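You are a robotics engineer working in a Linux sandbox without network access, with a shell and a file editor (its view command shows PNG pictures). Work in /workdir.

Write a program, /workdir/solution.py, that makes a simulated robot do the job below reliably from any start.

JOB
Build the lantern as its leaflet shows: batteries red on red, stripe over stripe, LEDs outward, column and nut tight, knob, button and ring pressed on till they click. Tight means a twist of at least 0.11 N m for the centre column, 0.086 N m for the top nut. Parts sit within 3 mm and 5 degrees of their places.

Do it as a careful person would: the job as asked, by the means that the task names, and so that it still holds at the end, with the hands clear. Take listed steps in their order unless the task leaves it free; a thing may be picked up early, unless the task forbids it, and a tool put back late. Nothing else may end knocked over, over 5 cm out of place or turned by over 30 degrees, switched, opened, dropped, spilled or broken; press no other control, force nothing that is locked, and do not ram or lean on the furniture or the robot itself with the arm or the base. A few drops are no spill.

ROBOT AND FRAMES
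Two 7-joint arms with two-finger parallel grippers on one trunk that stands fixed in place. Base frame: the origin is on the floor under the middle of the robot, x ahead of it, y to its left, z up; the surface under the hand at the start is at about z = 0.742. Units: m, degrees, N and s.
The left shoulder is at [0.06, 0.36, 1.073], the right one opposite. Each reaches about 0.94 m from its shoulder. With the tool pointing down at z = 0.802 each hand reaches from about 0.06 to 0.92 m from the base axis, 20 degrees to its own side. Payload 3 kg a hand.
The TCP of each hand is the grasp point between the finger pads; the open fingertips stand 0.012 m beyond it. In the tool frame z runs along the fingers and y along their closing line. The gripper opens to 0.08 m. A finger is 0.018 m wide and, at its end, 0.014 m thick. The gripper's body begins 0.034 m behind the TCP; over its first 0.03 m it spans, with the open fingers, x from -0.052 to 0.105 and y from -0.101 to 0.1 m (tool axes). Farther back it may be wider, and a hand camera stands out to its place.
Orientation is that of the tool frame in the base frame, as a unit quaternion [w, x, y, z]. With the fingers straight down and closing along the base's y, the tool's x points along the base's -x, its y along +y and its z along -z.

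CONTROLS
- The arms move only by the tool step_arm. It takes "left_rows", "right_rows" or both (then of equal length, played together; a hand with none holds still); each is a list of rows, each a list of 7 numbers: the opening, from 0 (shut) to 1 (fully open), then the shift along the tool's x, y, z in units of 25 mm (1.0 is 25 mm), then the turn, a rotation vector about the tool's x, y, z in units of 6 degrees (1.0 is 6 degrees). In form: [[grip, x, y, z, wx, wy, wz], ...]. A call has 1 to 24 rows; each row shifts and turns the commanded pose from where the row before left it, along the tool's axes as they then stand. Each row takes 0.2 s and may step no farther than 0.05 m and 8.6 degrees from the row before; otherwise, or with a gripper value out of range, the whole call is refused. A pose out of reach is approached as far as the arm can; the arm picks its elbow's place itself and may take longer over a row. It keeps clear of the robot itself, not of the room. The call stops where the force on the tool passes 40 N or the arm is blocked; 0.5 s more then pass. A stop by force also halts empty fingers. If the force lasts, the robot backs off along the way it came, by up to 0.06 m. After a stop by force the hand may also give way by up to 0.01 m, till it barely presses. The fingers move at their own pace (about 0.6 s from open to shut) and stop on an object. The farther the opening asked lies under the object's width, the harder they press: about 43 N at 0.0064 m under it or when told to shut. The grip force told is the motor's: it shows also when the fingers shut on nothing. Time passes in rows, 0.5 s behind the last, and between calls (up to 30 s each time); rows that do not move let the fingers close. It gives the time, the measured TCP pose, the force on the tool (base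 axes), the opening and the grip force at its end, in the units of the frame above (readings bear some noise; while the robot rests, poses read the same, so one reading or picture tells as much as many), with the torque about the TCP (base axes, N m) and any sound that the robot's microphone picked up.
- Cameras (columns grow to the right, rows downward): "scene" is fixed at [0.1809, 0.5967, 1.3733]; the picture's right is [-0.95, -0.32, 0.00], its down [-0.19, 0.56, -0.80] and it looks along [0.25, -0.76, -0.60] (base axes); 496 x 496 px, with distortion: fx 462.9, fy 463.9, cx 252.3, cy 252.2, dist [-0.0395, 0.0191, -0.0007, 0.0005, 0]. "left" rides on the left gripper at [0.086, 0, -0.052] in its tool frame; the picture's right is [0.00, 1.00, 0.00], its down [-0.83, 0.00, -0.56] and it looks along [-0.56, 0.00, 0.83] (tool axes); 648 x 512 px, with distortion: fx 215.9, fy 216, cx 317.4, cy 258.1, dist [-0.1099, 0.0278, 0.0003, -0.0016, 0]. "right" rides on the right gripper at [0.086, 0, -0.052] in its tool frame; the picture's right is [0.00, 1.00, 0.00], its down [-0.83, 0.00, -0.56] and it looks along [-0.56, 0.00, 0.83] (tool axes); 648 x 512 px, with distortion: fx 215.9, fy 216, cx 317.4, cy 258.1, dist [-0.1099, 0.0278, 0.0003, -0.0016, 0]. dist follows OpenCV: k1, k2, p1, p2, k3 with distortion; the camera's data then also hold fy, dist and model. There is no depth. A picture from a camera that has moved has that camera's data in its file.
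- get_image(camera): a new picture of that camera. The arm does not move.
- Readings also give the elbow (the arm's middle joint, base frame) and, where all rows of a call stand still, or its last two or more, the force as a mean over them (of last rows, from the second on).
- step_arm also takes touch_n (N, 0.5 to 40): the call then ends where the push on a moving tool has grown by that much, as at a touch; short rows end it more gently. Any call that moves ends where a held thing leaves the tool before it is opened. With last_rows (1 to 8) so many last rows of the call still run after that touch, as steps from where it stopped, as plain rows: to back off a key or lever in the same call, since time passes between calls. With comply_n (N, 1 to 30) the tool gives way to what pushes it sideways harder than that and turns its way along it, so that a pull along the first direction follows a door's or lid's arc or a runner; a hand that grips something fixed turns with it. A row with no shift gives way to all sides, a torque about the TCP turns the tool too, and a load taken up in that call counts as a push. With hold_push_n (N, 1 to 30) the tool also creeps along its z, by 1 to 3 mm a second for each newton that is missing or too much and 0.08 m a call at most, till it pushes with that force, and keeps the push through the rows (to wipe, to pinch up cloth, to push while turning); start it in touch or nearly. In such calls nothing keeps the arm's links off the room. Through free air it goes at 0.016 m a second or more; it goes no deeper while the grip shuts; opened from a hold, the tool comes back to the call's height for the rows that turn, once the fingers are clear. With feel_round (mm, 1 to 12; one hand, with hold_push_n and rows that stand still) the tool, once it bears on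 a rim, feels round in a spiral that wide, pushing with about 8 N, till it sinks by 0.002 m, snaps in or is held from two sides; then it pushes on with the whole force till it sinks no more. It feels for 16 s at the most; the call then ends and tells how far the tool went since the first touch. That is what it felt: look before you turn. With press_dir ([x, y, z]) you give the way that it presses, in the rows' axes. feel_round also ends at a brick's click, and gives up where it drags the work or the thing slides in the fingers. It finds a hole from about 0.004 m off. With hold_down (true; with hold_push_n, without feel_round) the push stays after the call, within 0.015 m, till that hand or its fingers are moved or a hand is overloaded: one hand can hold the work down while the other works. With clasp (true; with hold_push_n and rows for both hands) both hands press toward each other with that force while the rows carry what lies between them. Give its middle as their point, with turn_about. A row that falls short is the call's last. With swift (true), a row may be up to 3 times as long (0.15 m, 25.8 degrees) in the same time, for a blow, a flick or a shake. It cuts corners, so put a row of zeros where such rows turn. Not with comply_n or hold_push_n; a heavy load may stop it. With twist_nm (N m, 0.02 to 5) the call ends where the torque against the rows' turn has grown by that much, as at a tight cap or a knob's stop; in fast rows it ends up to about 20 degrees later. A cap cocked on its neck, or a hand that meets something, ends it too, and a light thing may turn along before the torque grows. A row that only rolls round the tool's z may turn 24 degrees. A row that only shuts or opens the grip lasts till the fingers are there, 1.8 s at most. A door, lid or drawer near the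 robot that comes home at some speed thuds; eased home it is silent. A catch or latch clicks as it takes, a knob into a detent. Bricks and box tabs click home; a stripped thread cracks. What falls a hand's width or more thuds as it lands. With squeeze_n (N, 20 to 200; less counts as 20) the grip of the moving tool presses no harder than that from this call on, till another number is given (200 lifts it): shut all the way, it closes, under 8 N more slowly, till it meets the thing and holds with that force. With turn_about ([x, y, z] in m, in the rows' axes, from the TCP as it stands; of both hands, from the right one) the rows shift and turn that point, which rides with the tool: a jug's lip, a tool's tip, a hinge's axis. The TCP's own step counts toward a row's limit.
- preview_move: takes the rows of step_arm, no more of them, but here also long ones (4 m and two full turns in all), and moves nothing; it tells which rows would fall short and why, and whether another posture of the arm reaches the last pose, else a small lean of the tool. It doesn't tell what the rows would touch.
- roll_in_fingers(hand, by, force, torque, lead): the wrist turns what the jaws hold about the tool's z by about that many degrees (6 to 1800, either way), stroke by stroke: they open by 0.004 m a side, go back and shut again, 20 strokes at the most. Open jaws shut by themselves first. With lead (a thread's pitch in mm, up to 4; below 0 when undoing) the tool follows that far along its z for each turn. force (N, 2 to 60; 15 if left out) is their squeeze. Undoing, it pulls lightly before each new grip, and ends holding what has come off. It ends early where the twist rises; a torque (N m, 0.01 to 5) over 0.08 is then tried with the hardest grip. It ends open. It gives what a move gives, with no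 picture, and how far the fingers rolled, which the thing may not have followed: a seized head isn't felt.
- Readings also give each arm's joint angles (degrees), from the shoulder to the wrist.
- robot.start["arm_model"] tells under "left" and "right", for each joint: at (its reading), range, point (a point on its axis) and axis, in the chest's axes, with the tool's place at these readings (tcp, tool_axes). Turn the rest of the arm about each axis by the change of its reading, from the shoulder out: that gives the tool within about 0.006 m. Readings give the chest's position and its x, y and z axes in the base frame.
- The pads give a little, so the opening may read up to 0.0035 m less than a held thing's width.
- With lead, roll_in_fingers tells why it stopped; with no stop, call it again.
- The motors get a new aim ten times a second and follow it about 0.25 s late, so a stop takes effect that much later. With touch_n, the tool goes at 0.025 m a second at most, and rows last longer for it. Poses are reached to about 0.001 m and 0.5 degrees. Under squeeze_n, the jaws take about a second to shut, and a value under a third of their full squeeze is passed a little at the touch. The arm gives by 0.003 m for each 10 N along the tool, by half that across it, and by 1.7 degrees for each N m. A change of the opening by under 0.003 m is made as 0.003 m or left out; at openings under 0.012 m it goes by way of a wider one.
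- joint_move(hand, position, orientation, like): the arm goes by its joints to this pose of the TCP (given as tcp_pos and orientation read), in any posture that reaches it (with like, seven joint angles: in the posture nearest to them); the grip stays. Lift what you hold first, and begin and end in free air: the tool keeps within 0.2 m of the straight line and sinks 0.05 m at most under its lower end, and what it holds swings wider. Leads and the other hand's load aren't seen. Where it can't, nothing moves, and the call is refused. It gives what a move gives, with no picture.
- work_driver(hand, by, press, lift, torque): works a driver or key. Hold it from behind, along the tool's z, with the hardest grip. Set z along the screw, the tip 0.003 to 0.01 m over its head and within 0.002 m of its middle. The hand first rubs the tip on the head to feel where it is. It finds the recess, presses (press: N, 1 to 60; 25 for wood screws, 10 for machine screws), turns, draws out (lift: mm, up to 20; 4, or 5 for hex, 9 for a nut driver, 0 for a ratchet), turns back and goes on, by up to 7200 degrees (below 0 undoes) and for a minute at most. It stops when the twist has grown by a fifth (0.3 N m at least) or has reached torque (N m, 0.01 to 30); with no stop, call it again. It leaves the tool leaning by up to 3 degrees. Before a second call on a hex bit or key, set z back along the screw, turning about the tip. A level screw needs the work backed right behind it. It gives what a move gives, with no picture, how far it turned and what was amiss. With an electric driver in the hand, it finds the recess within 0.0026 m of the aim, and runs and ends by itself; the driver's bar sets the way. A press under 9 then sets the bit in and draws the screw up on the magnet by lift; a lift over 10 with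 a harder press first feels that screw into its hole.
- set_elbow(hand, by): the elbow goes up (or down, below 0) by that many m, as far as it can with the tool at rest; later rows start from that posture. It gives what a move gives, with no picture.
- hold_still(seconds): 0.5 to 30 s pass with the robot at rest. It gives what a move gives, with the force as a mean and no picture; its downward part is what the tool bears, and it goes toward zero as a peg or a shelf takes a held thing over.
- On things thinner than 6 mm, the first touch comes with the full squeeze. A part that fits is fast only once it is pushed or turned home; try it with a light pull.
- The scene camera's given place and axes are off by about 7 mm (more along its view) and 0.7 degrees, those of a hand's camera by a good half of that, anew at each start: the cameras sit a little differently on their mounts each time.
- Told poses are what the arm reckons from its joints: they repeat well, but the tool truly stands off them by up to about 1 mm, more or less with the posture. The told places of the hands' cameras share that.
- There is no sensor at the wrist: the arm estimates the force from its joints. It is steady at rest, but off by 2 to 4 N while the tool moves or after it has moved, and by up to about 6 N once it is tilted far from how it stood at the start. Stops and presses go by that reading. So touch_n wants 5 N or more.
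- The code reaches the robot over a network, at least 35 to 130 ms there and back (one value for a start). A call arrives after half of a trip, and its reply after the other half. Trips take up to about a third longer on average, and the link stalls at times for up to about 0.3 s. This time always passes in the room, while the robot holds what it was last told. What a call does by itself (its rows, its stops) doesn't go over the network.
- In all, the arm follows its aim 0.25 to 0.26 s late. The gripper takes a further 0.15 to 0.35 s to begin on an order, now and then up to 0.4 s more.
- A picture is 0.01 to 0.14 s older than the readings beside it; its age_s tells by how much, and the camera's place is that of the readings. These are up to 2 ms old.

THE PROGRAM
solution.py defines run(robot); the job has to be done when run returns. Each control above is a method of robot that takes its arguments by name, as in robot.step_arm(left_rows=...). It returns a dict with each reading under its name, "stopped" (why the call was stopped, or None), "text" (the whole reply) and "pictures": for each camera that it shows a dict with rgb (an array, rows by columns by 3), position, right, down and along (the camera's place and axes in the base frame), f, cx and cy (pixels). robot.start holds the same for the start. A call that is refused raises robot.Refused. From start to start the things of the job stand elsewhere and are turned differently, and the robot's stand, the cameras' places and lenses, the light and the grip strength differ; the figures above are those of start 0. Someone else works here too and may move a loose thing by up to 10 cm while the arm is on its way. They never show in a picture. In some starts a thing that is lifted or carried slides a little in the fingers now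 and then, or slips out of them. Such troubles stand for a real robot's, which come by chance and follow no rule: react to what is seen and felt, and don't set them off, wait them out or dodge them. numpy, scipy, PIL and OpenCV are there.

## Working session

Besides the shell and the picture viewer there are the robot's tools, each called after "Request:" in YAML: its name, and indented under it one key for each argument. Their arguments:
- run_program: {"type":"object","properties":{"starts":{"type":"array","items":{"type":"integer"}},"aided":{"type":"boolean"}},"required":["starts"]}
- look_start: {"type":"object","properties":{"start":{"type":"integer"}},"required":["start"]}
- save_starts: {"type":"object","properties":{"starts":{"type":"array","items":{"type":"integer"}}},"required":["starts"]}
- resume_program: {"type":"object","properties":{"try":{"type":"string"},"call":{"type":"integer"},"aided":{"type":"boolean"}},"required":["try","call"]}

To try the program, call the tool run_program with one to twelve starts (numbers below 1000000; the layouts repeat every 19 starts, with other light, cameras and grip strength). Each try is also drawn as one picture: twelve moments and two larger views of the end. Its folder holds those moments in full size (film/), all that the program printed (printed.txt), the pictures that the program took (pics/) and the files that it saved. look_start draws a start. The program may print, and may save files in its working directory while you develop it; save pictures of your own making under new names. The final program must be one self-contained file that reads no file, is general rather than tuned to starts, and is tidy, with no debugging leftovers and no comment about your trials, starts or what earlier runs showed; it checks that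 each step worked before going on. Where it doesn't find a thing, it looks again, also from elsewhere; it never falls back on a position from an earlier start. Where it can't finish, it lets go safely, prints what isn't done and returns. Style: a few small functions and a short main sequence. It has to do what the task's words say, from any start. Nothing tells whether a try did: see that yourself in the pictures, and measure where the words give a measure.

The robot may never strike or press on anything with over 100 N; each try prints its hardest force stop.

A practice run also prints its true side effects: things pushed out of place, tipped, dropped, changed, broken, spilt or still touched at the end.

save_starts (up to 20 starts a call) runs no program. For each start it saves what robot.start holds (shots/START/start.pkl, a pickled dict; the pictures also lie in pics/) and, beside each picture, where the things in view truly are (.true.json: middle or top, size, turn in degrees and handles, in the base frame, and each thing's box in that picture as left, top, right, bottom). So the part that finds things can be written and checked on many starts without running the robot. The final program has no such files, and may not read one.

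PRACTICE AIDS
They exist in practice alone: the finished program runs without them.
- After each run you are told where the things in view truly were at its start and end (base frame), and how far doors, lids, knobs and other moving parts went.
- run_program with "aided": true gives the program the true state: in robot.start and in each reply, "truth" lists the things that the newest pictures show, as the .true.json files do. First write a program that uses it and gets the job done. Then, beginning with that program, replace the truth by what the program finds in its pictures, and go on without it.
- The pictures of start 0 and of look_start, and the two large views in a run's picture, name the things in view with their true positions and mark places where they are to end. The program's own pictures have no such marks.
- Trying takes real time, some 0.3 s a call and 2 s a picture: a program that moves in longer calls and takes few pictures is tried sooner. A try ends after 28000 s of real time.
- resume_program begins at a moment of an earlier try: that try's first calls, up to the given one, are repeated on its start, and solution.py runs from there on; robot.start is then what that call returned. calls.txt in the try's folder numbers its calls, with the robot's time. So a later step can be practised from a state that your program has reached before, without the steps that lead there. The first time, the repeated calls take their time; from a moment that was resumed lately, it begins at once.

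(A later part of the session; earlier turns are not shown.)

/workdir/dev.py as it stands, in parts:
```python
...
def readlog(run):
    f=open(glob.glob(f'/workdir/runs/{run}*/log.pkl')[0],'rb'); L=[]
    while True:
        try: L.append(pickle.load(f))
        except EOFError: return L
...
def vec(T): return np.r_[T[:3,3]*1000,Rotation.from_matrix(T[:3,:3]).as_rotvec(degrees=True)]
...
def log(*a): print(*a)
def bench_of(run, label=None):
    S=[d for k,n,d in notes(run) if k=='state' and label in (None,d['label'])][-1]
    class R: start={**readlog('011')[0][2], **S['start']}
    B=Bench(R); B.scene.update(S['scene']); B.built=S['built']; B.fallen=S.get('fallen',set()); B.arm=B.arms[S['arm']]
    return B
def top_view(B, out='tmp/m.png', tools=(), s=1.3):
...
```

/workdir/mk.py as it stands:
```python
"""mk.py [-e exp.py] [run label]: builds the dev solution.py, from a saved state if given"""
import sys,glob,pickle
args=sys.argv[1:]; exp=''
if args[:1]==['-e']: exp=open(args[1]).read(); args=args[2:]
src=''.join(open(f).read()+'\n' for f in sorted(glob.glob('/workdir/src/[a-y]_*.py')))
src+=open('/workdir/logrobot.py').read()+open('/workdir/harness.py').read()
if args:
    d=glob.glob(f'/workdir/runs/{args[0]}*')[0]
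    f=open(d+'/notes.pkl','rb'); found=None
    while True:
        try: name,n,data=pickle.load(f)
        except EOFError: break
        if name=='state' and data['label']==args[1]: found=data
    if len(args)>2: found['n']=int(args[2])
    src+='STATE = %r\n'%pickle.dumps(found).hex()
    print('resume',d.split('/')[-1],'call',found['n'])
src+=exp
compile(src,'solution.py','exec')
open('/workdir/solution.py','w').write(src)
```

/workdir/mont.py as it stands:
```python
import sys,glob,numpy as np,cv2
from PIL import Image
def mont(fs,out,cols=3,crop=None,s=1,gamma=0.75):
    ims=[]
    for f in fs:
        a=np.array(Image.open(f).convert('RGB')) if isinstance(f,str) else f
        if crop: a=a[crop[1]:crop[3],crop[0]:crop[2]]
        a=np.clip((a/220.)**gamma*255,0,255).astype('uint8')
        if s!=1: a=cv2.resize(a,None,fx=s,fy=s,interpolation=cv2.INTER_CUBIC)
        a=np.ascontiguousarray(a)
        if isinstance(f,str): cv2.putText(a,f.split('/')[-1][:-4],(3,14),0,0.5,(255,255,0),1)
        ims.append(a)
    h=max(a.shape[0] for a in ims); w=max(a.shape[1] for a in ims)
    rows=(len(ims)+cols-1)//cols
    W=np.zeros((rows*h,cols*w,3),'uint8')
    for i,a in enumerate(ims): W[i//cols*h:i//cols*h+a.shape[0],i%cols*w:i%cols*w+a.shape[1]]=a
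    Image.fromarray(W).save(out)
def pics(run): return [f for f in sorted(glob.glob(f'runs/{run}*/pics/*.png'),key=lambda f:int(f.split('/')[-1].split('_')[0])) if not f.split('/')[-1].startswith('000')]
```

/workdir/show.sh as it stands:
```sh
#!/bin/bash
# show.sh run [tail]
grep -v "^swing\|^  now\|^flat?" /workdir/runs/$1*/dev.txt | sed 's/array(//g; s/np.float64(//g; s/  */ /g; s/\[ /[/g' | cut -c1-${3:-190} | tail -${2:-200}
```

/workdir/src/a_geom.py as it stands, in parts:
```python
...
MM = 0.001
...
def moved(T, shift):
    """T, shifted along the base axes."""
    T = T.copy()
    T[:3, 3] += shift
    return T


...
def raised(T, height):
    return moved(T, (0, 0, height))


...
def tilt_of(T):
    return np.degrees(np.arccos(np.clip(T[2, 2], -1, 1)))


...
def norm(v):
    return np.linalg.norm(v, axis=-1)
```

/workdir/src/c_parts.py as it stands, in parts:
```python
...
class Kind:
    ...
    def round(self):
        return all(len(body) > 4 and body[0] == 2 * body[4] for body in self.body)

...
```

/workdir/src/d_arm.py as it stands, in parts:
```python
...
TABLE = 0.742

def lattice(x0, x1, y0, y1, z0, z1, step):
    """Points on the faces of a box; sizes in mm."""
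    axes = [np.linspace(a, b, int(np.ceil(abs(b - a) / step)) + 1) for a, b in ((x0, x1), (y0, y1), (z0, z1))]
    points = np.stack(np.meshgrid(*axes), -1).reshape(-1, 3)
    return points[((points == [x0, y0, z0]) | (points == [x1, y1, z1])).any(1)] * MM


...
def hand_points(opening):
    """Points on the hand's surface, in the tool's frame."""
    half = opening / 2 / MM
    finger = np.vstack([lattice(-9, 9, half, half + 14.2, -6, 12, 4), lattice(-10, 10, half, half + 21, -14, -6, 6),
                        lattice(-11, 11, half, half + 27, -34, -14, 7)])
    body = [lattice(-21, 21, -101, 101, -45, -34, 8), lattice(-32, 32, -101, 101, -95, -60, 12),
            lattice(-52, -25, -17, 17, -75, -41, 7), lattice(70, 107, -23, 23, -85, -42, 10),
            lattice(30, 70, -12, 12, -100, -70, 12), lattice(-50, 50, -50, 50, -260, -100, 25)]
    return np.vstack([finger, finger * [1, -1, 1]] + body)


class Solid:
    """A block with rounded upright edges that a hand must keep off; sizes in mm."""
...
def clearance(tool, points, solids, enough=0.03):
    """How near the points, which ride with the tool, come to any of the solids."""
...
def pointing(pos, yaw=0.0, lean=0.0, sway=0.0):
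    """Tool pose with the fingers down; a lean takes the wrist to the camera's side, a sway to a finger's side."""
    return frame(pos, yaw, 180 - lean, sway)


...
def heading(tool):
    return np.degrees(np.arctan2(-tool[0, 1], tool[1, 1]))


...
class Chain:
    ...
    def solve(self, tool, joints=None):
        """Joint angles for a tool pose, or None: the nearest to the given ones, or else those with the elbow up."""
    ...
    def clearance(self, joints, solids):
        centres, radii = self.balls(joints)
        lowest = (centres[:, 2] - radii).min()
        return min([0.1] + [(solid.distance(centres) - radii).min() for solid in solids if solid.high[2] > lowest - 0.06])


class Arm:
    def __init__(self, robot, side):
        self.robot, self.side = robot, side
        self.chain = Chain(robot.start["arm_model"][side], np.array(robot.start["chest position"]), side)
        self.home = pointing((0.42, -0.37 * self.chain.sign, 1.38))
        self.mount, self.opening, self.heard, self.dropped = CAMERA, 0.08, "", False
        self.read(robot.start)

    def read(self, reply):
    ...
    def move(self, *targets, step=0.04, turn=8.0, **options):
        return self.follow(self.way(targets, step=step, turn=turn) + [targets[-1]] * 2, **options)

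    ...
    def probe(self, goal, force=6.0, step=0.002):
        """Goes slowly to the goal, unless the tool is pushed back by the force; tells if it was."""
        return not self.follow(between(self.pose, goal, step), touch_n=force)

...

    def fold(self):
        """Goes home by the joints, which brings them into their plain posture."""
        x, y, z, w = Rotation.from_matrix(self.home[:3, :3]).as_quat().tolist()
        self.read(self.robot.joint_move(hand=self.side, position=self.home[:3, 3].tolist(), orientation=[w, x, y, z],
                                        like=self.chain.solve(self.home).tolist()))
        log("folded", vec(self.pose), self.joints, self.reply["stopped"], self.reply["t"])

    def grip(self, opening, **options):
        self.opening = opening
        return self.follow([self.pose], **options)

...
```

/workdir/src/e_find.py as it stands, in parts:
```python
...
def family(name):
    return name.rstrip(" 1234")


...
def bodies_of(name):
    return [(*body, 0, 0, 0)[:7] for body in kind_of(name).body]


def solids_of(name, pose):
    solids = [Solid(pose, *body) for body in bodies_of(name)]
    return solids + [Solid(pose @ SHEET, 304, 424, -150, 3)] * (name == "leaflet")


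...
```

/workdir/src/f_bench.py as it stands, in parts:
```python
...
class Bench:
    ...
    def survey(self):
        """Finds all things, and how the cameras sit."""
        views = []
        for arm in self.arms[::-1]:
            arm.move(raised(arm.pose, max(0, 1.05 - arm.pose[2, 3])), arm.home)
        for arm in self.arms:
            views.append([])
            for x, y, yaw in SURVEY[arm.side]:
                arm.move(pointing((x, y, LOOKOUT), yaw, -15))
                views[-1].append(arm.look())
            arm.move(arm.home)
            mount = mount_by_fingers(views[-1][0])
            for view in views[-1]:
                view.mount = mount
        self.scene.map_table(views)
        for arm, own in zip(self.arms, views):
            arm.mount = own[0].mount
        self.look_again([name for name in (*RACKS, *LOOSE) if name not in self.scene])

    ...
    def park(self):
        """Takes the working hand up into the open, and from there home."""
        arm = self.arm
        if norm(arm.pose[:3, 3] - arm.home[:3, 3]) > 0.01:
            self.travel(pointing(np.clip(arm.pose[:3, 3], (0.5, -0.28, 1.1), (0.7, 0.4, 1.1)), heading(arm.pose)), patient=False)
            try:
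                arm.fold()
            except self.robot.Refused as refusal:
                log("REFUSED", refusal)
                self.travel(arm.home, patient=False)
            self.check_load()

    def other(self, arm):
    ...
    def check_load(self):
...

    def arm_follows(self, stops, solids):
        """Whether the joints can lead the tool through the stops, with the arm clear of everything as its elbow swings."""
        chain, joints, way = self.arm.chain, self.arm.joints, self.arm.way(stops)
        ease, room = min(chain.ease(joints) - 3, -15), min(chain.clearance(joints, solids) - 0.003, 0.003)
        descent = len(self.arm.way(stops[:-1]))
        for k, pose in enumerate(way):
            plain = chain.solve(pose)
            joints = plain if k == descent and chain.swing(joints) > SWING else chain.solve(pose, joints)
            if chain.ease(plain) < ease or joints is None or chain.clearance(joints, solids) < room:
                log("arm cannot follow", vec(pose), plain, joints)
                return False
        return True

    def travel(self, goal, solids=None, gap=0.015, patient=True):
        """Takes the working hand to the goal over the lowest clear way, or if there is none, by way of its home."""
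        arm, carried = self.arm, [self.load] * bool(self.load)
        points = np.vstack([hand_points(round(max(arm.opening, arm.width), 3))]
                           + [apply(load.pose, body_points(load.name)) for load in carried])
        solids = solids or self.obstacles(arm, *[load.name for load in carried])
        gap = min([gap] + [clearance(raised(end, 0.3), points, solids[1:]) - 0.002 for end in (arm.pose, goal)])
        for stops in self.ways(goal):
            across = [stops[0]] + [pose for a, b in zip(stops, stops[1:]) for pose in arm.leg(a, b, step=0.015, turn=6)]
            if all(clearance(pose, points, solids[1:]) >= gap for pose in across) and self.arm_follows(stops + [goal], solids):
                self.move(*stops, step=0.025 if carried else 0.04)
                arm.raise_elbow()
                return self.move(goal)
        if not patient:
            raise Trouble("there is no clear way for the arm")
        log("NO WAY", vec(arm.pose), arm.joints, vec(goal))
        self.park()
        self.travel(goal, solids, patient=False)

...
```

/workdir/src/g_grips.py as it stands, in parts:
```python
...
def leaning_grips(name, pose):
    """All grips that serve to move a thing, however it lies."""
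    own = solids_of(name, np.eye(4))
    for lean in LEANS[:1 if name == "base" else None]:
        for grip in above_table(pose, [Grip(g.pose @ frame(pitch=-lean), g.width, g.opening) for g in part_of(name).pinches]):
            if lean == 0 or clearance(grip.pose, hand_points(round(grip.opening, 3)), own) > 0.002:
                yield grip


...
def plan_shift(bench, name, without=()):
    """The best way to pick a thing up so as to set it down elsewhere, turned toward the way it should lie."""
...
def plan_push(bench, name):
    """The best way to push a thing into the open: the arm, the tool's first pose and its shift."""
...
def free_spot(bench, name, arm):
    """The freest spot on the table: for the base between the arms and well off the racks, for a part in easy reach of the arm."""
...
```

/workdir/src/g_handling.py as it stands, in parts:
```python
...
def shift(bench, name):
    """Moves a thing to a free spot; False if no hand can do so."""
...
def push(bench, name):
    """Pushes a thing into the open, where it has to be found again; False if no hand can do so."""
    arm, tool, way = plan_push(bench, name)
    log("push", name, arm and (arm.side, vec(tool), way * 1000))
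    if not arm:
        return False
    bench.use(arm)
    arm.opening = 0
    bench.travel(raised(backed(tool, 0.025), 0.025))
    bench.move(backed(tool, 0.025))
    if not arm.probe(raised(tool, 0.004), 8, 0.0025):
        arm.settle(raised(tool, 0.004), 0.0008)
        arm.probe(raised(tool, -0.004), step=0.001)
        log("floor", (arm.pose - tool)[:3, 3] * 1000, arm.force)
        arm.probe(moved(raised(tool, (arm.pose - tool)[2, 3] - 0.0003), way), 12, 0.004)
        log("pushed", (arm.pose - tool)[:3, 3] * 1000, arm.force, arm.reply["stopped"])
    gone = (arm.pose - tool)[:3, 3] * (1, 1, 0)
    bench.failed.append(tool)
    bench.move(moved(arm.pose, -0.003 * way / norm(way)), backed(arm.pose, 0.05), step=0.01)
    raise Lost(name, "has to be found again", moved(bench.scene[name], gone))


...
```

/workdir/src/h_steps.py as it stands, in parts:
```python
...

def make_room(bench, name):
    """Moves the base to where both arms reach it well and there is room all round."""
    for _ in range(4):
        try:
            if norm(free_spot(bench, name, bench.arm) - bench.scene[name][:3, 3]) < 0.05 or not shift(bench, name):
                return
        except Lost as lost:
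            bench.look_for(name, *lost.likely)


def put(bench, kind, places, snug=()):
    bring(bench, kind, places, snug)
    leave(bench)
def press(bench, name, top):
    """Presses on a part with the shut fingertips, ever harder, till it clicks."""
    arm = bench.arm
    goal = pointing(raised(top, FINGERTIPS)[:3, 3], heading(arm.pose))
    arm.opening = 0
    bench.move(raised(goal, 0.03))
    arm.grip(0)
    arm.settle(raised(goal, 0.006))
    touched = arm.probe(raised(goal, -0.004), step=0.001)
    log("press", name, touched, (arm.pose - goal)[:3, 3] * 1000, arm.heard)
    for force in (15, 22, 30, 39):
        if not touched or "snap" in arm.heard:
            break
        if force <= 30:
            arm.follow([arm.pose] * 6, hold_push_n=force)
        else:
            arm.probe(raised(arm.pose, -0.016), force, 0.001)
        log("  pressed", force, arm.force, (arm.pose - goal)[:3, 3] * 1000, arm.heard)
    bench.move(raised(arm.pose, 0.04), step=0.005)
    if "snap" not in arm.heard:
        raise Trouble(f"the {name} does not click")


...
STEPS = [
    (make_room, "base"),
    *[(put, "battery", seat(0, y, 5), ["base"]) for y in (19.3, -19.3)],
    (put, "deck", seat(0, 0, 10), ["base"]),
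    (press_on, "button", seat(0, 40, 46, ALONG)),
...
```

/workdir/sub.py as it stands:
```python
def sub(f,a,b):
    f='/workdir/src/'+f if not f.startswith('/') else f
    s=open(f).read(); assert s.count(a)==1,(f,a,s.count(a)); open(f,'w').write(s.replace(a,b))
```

```bash
cd /workdir && python3 - <<'E'
from sub import sub
sub('d_arm.py','''    finger = np.vstack([lattice(-9, 9, half, half + 14.2, -6, 12, 4), lattice(-10, 10, half, half + 21, -14, -6, 6),
                        lattice(-11, 11, half, half + 27, -34, -14, 7)])
    body = [lattice(-21, 21, -101, 101, -45, -34, 8), lattice(-32, 32, -101, 101, -95, -60, 12),
            lattice(-52, -25, -17, 17, -75, -41, 7), lattice(70, 107, -23, 23, -85, -42, 10),
            lattice(30, 70, -12, 12, -100, -70, 12), lattice(-50, 50, -50, 50, -260, -100, 25)]
''','''    finger = np.vstack([lattice(-9, 9, half, half + 14.2, -6, 12, 4), lattice(-10, 10, half, half + 21, -14, -6),
                        lattice(-11, 11, half, half + 27, -34, -14)])
    body = [lattice(-21, 21, -101, 101, -55, -34), lattice(-32, 32, -101, 101, -95, -60), lattice(-52, -25, -17, 17, -75, -41),
            lattice(70, 107, -23, 23, -85, -42), lattice(30, 70, -12, 12, -100, -70), lattice(-50, 50, -50, 50, -220, -100, 8)]
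''')
sub('d_arm.py','''def lattice(x0, x1, y0, y1, z0, z1, step):
    """Points on the faces of a box; sizes in mm."""''','''def lattice(x0, x1, y0, y1, z0, z1, step=5):
    """Points on the faces of a box, but for its back, too close for a rod to pass between them; sizes in mm."""''')
sub('d_arm.py',"(points == [x0, y0, z0]) | (points","(points == [x0, y0, z1]) | (points")
sub('d_arm.py',"pointing((0.42, -0.37 * self.chain.sign, 1.38))","pointing((0.48, -0.36 * self.chain.sign, 1.38))")
s=open('src/d_arm.py').read(); a=s.index('    def fold(self):'); b=s.index('    def grip(self')
s=s[:a]+'''    def go_home(self):
        """Goes home by the joints, which brings them into their plain posture."""
        x, y, z, w = Rotation.from_matrix(self.home[:3, :3]).as_quat().tolist()
        try:
            self.read(self.robot.joint_move(hand=self.side, position=self.home[:3, 3].tolist(), orientation=[w, x, y, z],
                                            like=self.chain.solve(self.home).tolist()))
        except self.robot.Refused as refusal:
            log("REFUSED", refusal)
            self.move(self.home)
        log("  now home", vec(self.pose), self.joints, self.reply["stopped"], self.reply["t"])

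'''+s[b:]
open('src/d_arm.py','w').write(s)
sub('f_bench.py','''            arm.move(raised(arm.pose, max(0, 1.05 - arm.pose[2, 3])), arm.home)
''','''            arm.move(raised(arm.pose, max(0, 1.05 - arm.pose[2, 3])))
            arm.go_home()
''')
sub('f_bench.py','''            arm.move(arm.home)
            mount''','''            arm.go_home()
            mount''')
sub('f_bench.py','''            self.travel(pointing(np.clip(arm.pose[:3, 3], (0.5, -0.28, 1.1), (0.7, 0.4, 1.1)), heading(arm.pose)), patient=False)
            try:
                arm.fold()
            except self.robot.Refused as refusal:
                log("REFUSED", refusal)
                self.travel(arm.home, patient=False)
            self.check_load()
''','''            middle, spread = np.array([0.55, -0.1 * arm.chain.sign, 1.1]), (0.07, 0.18, 0)
            self.travel(pointing(np.clip(arm.pose[:3, 3], middle - spread, middle + spread), heading(arm.pose)), patient=False)
            arm.go_home()
            self.check_load()
''')
sub('f_bench.py','''    def arm_follows(self, stops, solids):''','''    def arm_follows(self, stops, solids, room):''')
sub('f_bench.py',"min(chain.clearance(joints, solids) - 0.003, 0.003)","min(chain.clearance(joints, solids) - 0.003, room)")
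sub('f_bench.py','''            if all(clearance(pose, points, solids[1:]) >= gap for pose in across) and self.arm_follows(stops + [goal], solids):
''','''            clear = all(clearance(pose, points, solids[1:], gap + MM) >= gap for pose in across)
            if clear and self.arm_follows(stops + [goal], solids, 0.003 if patient else -0.005):
''')
sub('f_bench.py',"                return self.move(goal)\n","                return self.move(goal, step=0.015)\n")
sub('e_find.py','''    solids = [Solid(pose, *body) for body in bodies_of(name)]
''','''    """The room that a thing takes, with what lies under it."""
    under = max(0, pose[2, 3] - TABLE) / MM * (tilt_of(pose) < 10)
    solids = [Solid(pose, sx, sy, z0 - under, *rest) for sx, sy, z0, *rest in bodies_of(name)]
''')
sub('g_grips.py','''            if lean == 0 or clearance(grip.pose, hand_points(round(grip.opening, 3)), own) > 0.002:
''','''            points = hand_points(round(grip.opening, 3))
            if clearance(grip.pose, points if lean else points[points[:, 2] < -0.03], own) > 0.002:
''')
sub('h_steps.py','''    touched = arm.probe(raised(goal, -0.004), step=0.001)
''','''    touched = arm.probe(raised(goal, -0.008), step=0.001)
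''')
E
grep -n "clearance(" src/*.py | grep -v "def " | cut -c1-170; python3 - <<'E'
from dev import *
import time
B=bench_of('038_start53','failed'); print(hand_points(0.017).shape)
t=time.time(); p=plan_shift(B,'column'); print(p.worth,p.arm and vec(B.scene['column']@p.grip.pose),time.time()-t)
t=time.time(); a,T,w=plan_push(B,'column'); print(a and (a.side,vec(T),w),time.time()-t)
top_view(B,'tmp/a.png',s=0.8)
B=bench_of('038_start60','failed')
t=time.time(); p=plan_shift(B,'ring'); print(p.worth,p.arm and vec(B.scene['ring']@p.grip.pose),time.time()-t)
t=time.time(); a,T,w=plan_push(B,'ring'); print(a and (a.side,vec(T),w),time.time()-t)
top_view(B,'tmp/b.png',s=0.8)
mont(['tmp/a.png','tmp/b.png'],'tmp/m.png',2,gamma=1)
E
```

```text
src/e_gfall.py:53:        if len(kept) < count and all(norm(room - other) > 0.007 for other, _ in kept) and clearance(pose, middle[None], solids) > 0:
src/f_bench.py:163:        ease, room = min(chain.ease(joints) - 3, -15), min(chain.clearance(joints, solids) - 0.003, room)
src/f_bench.py:168:            if chain.ease(plain) < ease or joints is None or chain.clearance(joints, solids) < room:
src/f_bench.py:179:        gap = min([gap] + [clearance(raised(end, 0.3), points, solids[1:]) - 0.002 for end in (arm.pose, goal)])
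src/f_bench.py:182:            clear = all(clearance(pose, points, solids[1:], gap + MM) >= gap for pose in across)
src/f_bench.py:198:        room = min(clearance(pose, points, solids) for pose in (tool, backed(tool, 0.03)))
src/f_bench.py:204:            room = min(room, arm.chain.clearance(postures[0], solids) / 2)
src/g_grips.py:85:            if clearance(grip.pose, points if lean else points[points[:, 2] < -0.03], own) > 0.002:
src/g_grips.py:171:        rooms = [clearance(frame(part * shift), body, others, 0.03) for part in np.linspace(0, 1, 9)]
src/g_grips.py:173:            around = clearance(frame(shift + (0, 0, 0.04)), apply(pose, [kind.middle]), others, 0.11)
src/g_grips.py:190:            while clearance(start, points, own) < 0.003:
src/g_grips.py:201:        return [(tool, good) for tool, good in pushers(name, bench.scene[name], np.array(way)) if clearance(tool, points, others, 0.003) > MM]
src/g_grips.py:206:                   if (room := min(clearance(moved(tool, stage), points, others, 0.005) for stage in stages)) > MM]
src/g_handling.py:238:        if shift(bench, min(loose, key=lambda other: clearance(*hand, solids_of(other, scene[other]), 0.1))):
(4743, 3)
-1.0 None 0.9712636470794678
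('right', array([ 627.95, -269.77,  756.89,  145.55,  -71.69,   39.  ]), array([0.03, 0.08, 0.  ])) 3.9768764972686768
-1.0 None 0.11877202987670898
('left', array([ 414.93,   42.48,  759.54, -136.52,  -76.19,  -67.67]), array([-0.07, -0.05,  0.  ])) 4.203952074050903
```

View /workdir/tmp/m.png

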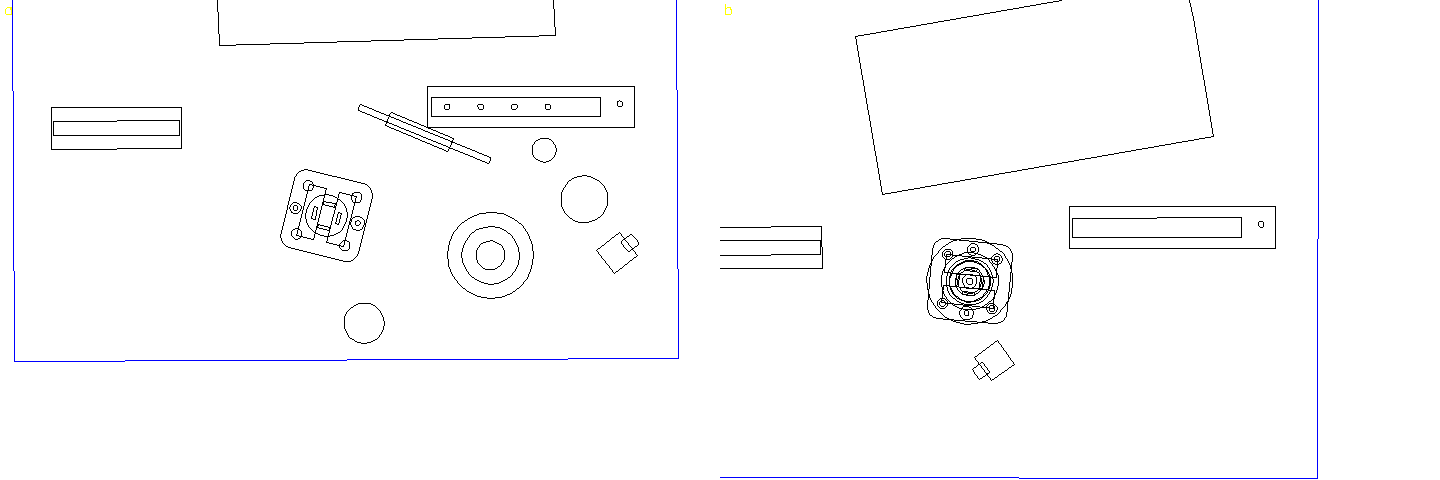

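```bash
cd /workdir && python3 - <<'E'
from sub import sub
sub('g_handling.py','''        arm.probe(moved(raised(tool, (arm.pose - tool)[2, 3] - 0.0003), way), 12, 0.004)
        log("pushed", (arm.pose - tool)[:3, 3] * 1000, arm.force, arm.reply["stopped"])
''','''        floor = (arm.pose - tool)[2, 3]
        for lift in np.array([-0.3, 0.2, 0.7]) * MM + 0.0015 * (family(name) != "board"):
            arm.move(raised(arm.pose, floor + lift - (arm.pose - tool)[2, 3]))
            stuck = arm.probe(moved(raised(tool, floor + lift), way), 12, 0.004)
            log("pushed", (arm.pose - tool)[:3, 3] * 1000, arm.force, stuck)
            if not stuck:
                break
''')
sub('h_steps.py','''def make_room(bench, name):
    """Moves the base to where both arms reach it well and there is room all round."""
    for _ in range(4):
        try:
            if norm(free_spot(bench, name, bench.arm) - bench.scene[name][:3, 3]) < 0.05 or not shift(bench, name):
                return
''','''def make_room(bench, name):
    """Moves the base to where both arms reach it well and there is room all round, or the ring away from it."""
    scene = bench.scene
    for _ in range(4):
        if name == "base":
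            fine = norm(free_spot(bench, name, bench.arm) - scene[name][:3, 3]) < 0.05
        else:
            fine = norm((scene[name] - scene["base"])[:2, 3]) > 0.16
        try:
            if fine or not shift(bench, name) or name != "base":
                return
''')
sub('h_steps.py','''    (make_room, "base"),
''','''    (make_room, "base"),
    (make_room, "ring"),
''')
E
cat > x_k.py <<'E'
_begin = begin
def begin(robot):
    B, k = _begin(robot)
    return B, k + 1
COUNT = 1
E
python3 mk.py -e x_k.py 038_start53 failed 455
```

```text
resume 038_start53 call 455
```

Request:
resume_program:
  try: "038_start53"
  call: 455
  aided: true

```text
start 53: the program ran to its end; ended at 1588 s after 159 calls; force stops 0; side effects: none; picture: runs/039_start53/film.png
truly, at the start (base frame, m): lantern base middle [0.579, -0.057, 0.752], turned -14.0 degrees; battery middle [0.479, 0.035, 0.759], turned 98.0 degrees; battery middle [0.627, 0.15, 0.759], turned -165.0 degrees; lantern deck middle [0.49, 0.154, 0.768], turned 27.0 degrees; led board middle [0.691, 0.268, 0.783], turned -90.0 degrees; led board middle [0.689, 0.226, 0.783], turned -90.0 degrees; led board middle [0.689, 0.184, 0.783], turned -90.0 degrees; led board middle [0.689, 0.142, 0.783], turned -90.0 degrees; guard rod middle [0.715, -0.21, 0.794], turned -90.0 degrees; guard rod middle [0.715, -0.252, 0.794], turned -90.0 degrees; guard rod middle [0.715, -0.294, 0.794], turned -90.0 degrees; guard rod middle [0.715, -0.336, 0.794], turned -90.0 degrees; board retainer middle [0.445, -0.105, 0.749], turned -6.0 degrees; clear globe middle [0.648, -0.213, 0.788], turned 172.0 degrees; lantern hood middle [0.529, -0.263, 0.756], turned 8.0 degrees; dimmer knob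 middle [0.612, 0.233, 0.749], turned -130.0 degrees
truly, at the end (base frame, m): lantern base middle [0.58, -0.057, 0.752], turned -20.0 degrees; lantern deck middle [0.58, -0.057, 0.778], turned -20.0 degrees; led board middle [0.596, -0.063, 0.827], turned 70.0 degrees; led board middle [0.585, -0.044, 0.827], turned 160.0 degrees; led board middle [0.575, -0.072, 0.827], turned -20.0 degrees; led board middle [0.566, -0.052, 0.827], turned -110.0 degrees; guard rod middle [0.715, -0.21, 0.794], turned -90.0 degrees; guard rod middle [0.715, -0.252, 0.794], turned -90.0 degrees; guard rod middle [0.715, -0.294, 0.794], turned -90.0 degrees; guard rod middle [0.715, -0.336, 0.794], turned -90.0 degrees; board retainer middle [0.445, -0.105, 0.749], turned -6.0 degrees; clear globe middle [0.6, -0.38, 0.788], turned 162.0 degrees; lantern hood middle [0.529, -0.263, 0.756], turned 8.0 degrees; dimmer knob middle [0.566, -0.095, 0.795], turned 120.0 degrees; switch button middle [0.594, -0.02, 0.795], turned 154.0 degrees; centre column middle [0.58, -0.057, 0.837], turned 28.0 degrees
ALL DONE
```

```bash
cd /workdir; ./show.sh 039 400 200 | grep -v "cannot follow" | cut -c1-200 | tail -50
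```

```text
plan column -0.84 False
shift column -1.0 None
push column ('right', [627.95, -269.77, 756.89, 145.55, -71.69, 39. ]), [34.36, 83.18, 0. ]))
floor [-0.25 -0.23 0.21] [-1.5 1.6 0.2]
pushed [34.05 83.17 2.21] [-0.7 -0.2 -1.8] False
lost: the column has to be found again
look for column [0.68 -0.18] 3 0.44 ([677.75, -223.66, 750. , -78.2 , -63.05, -78.2 ]), [696.41, -137.66, 750. ]), 90)
plan column -0.84 False
shift column 4.81 ([4. , 0. , 65. , -127.28, 0. , 127.28]), 1.4210854715202004e-14))
floor [0.67 -0.06 0.5 ] [-1.6 1.3 0.1]
gripped column right 16.5 [691.9 -159.7 754.6 -112.41 140.29 0.18] [15.3 46.8 2.4 98.3 -2.8 34.8 -58.2] 1118.3
table column [600.54 -211.24 754. -46.59 173.87 0. ] [0.36 0.24 4.9 ]
lost: the column has to be found again
look for column [0.54 -0.24] 3 0.42 ([548.12, -243.52, 760.39, -114.88, -30.78, -106.61]), [624.12, -199.64, 753.83]), 94)
plan column 0.24 True
shift column 4.74 ([0., -0., 65., 0., -75., -0.]), 6.439115493675451))
floor [0.84 -0.49 0.25] [-1.9 -1.6 -2.7]
gripped column left 15.8 [603.8 -211. 755.6 -170.41 -45.7 -15.77] [39.3 72.9 17.8 50.4 -32.3 58.9 -88.4] 1198.8
table column [459.91 108.4 755.38 -170.76 -45.76 -14.94] [0.59 -0.5 0.52]
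lost: the column has to be found again
look for column [0.4 0.08] 3 0.42 ([403.75, 69.67, 750. , -110.92, -28.85, -110.92]), [480.59, 112.55, 750. ]), 90)
plan column 1.27 True
floor [0.36 -0.42 0.4 ] [-1.7 1.9 0.2]
gripped column right 15.4 [482.3 114.2 754.4 45.5 -173.92 -0. ] [30.2 45.5 18.4 104.4 -23.5 34. 33.9] 1275.7
meeting 1.6
LOST column [500.4 99.2 871.9 -100.87 100.56 41.8 ] 0.0 1282.6
lost: the column slipped out of the fingers
look for column [0.5 0.04] 3 0.43 ([496.66, 2.67, 750. , -70.91, -68.22, -70.91]), [500.06, 90.6 , 750. ]), 90)
plan column 1.22 True
floor [-0.13 -0.1 0.5 ] [-0.1 1.3 -0.2]
gripped column right 15.5 [500.2 92.6 754.6 124.42 -129.44 0.18] [31. 44.4 14.8 105.3 -19.4 33.1 -29.6] 1360.1
meeting 1.6
gripped column left 7.6 [498.6 152.4 917.8 0. 166.11 -69.03] [16. 4.6 -0.5 142.1 71.6 46. -42.8] 1381.6
handed [499.8 100.1 871.3 -101.06 100.91 41.72] [18.7 29.7 27.4 118. 78. 20.4 -122.4] [-1. 0. 0.5] [-3.3 -1.1 -2.3] 0.0155 None
lantern deck [-0.83 0.08 0.28] 0.97
lower column [0. 0.] True high -1.6 [0.32 -0.36] [-0.7 -0.1 -1.7] [31.6 30.7 8.2 99.6 -5.4 49.9 -1.1]
roll column [577.6 -58.4 909.5 -143.82 107.86 0.54] [-0.6 41.8 47.3 97.7 -36. 57.2 -193.7] 930.0 None
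roll column [577.9 -58.3 908. 162.89 76.05 0.54] [15. 33.9 27.4 99.6 -19.5 51. -79.3] 417.0 None
roll column [578.3 -58.2 907.5 166.86 -67.5 0.18] [2. 39.9 43.5 98.4 -32.6 54.9 -165.9] 92.0 the twist at the wrist rose to the torque asked for
home? column 0.2
tighten column 12.2 True 21.5 [580.1 -58. 890.7 95.64 151.81 0. ] stopped in row 12 (left hand): the torque grew by the amount asked; the commanded pose is now the measured one
tighten column 12.2 True 0.4 [580.4 -58.1 890.7 96.13 151.37 0. ] stopped in row 3 (left hand): the torque grew by the amount asked; the commanded pose is now the measured one
turn [-1.61 1.39 0. 0. 0. -6.46] 0.72
 truth [('ern base', [580, -57], -20.0, 0, 0), ('e column', [580, -57], 28.0, 0, 7)] mine [579.16 -56.38 -19.93]
== state column call 611 t 1582 cpu 95
```

```bash
cd /workdir && python3 mk.py && cat > rep.py <<'E'
import sys,glob,re
from dev import readlog
for d in sorted(glob.glob(f'runs/{sys.argv[1]}*')):
    T=open(d+'/dev.txt').read().split('\n'); r=d.split('/')[-1]
    ev=[l[10:].replace('slipped out of the fingers','DROP').replace('has to be found again','again').replace('is not where it was','MOVED').replace('was missed by the fingers','MISS') for l in T if l.startswith('lost:')]
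    ex=[l.split()[0]+' '+l.split()[1] for l in T if re.match('push |NO WAY|REFUSED|lantern searched|table ',l)]
    pecks=sum(l.startswith('lower') for l in T); L=readlog(r)
    odd={l[:70] for n,kw,x in L[1:] for l in x['text'].split('\n') if 'leant' in l or 'passed its limit' in l or 'blocked' in l}|{x.get('heard') for n,kw,x in L[1:]}-{None,'snap'}
    print(r,[l for l in T if l.startswith('==')][-1][9:],'pecks',pecks,ev,ex,odd or '')
E
python3 rep.py 038 | cut -c1-260
```

```text
038_start49 ring call 680 t 1567 cpu 32 pecks 29 ['ring again'] ['table base', 'table battery', 'table battery', 'table knob', 'table board', 'table ring'] 
038_start53 failed call 458 t 1034 cpu 201 pecks 14 ['column DROP', 'globe MOVED', 'globe MISS', 'globe MISS', 'globe MISS', 'globe MISS', 'globe MISS', 'globe MISS', 'globe MISS', 'globe MISS'] ['table battery', 'table battery', 'table battery', 'table globe'
038_start56 ring call 635 t 1593 cpu 32 pecks 25 ['board 1 DROP', 'retainer MOVED'] ['table base', 'table deck'] 
038_start59 ring call 553 t 1377 cpu 28 pecks 24 ['battery 2 MOVED'] [] 
038_start60 failed call 534 t 1442 cpu 38 pecks 19 ['button MOVED', 'ring again'] ['table base', 'push ring', 'push ring'] {'stopped in row 4 (left hand): the force on the tool passed its limit a'}
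038_start61 failed call 556 t 1394 cpu 21 pecks 21 [] ['table base'] 
038_start62 ring call 618 t 1483 cpu 34 pecks 24 ['battery 2 MOVED'] ['table base', 'table battery', 'table knob', 'table nut'] 
038_start63 failed call 41 t 31 cpu 11 pecks 1 [] ['NO WAY'] 
038_start64 ring call 601 t 1519 cpu 28 pecks 25 ['ring again'] ['table base', 'table battery', 'table board', 'table ring'] 
038_start65 failed call 407 t 896 cpu 17 pecks 27 ['retainer MOVED'] ['table base', 'table battery', 'table knob'] 
```

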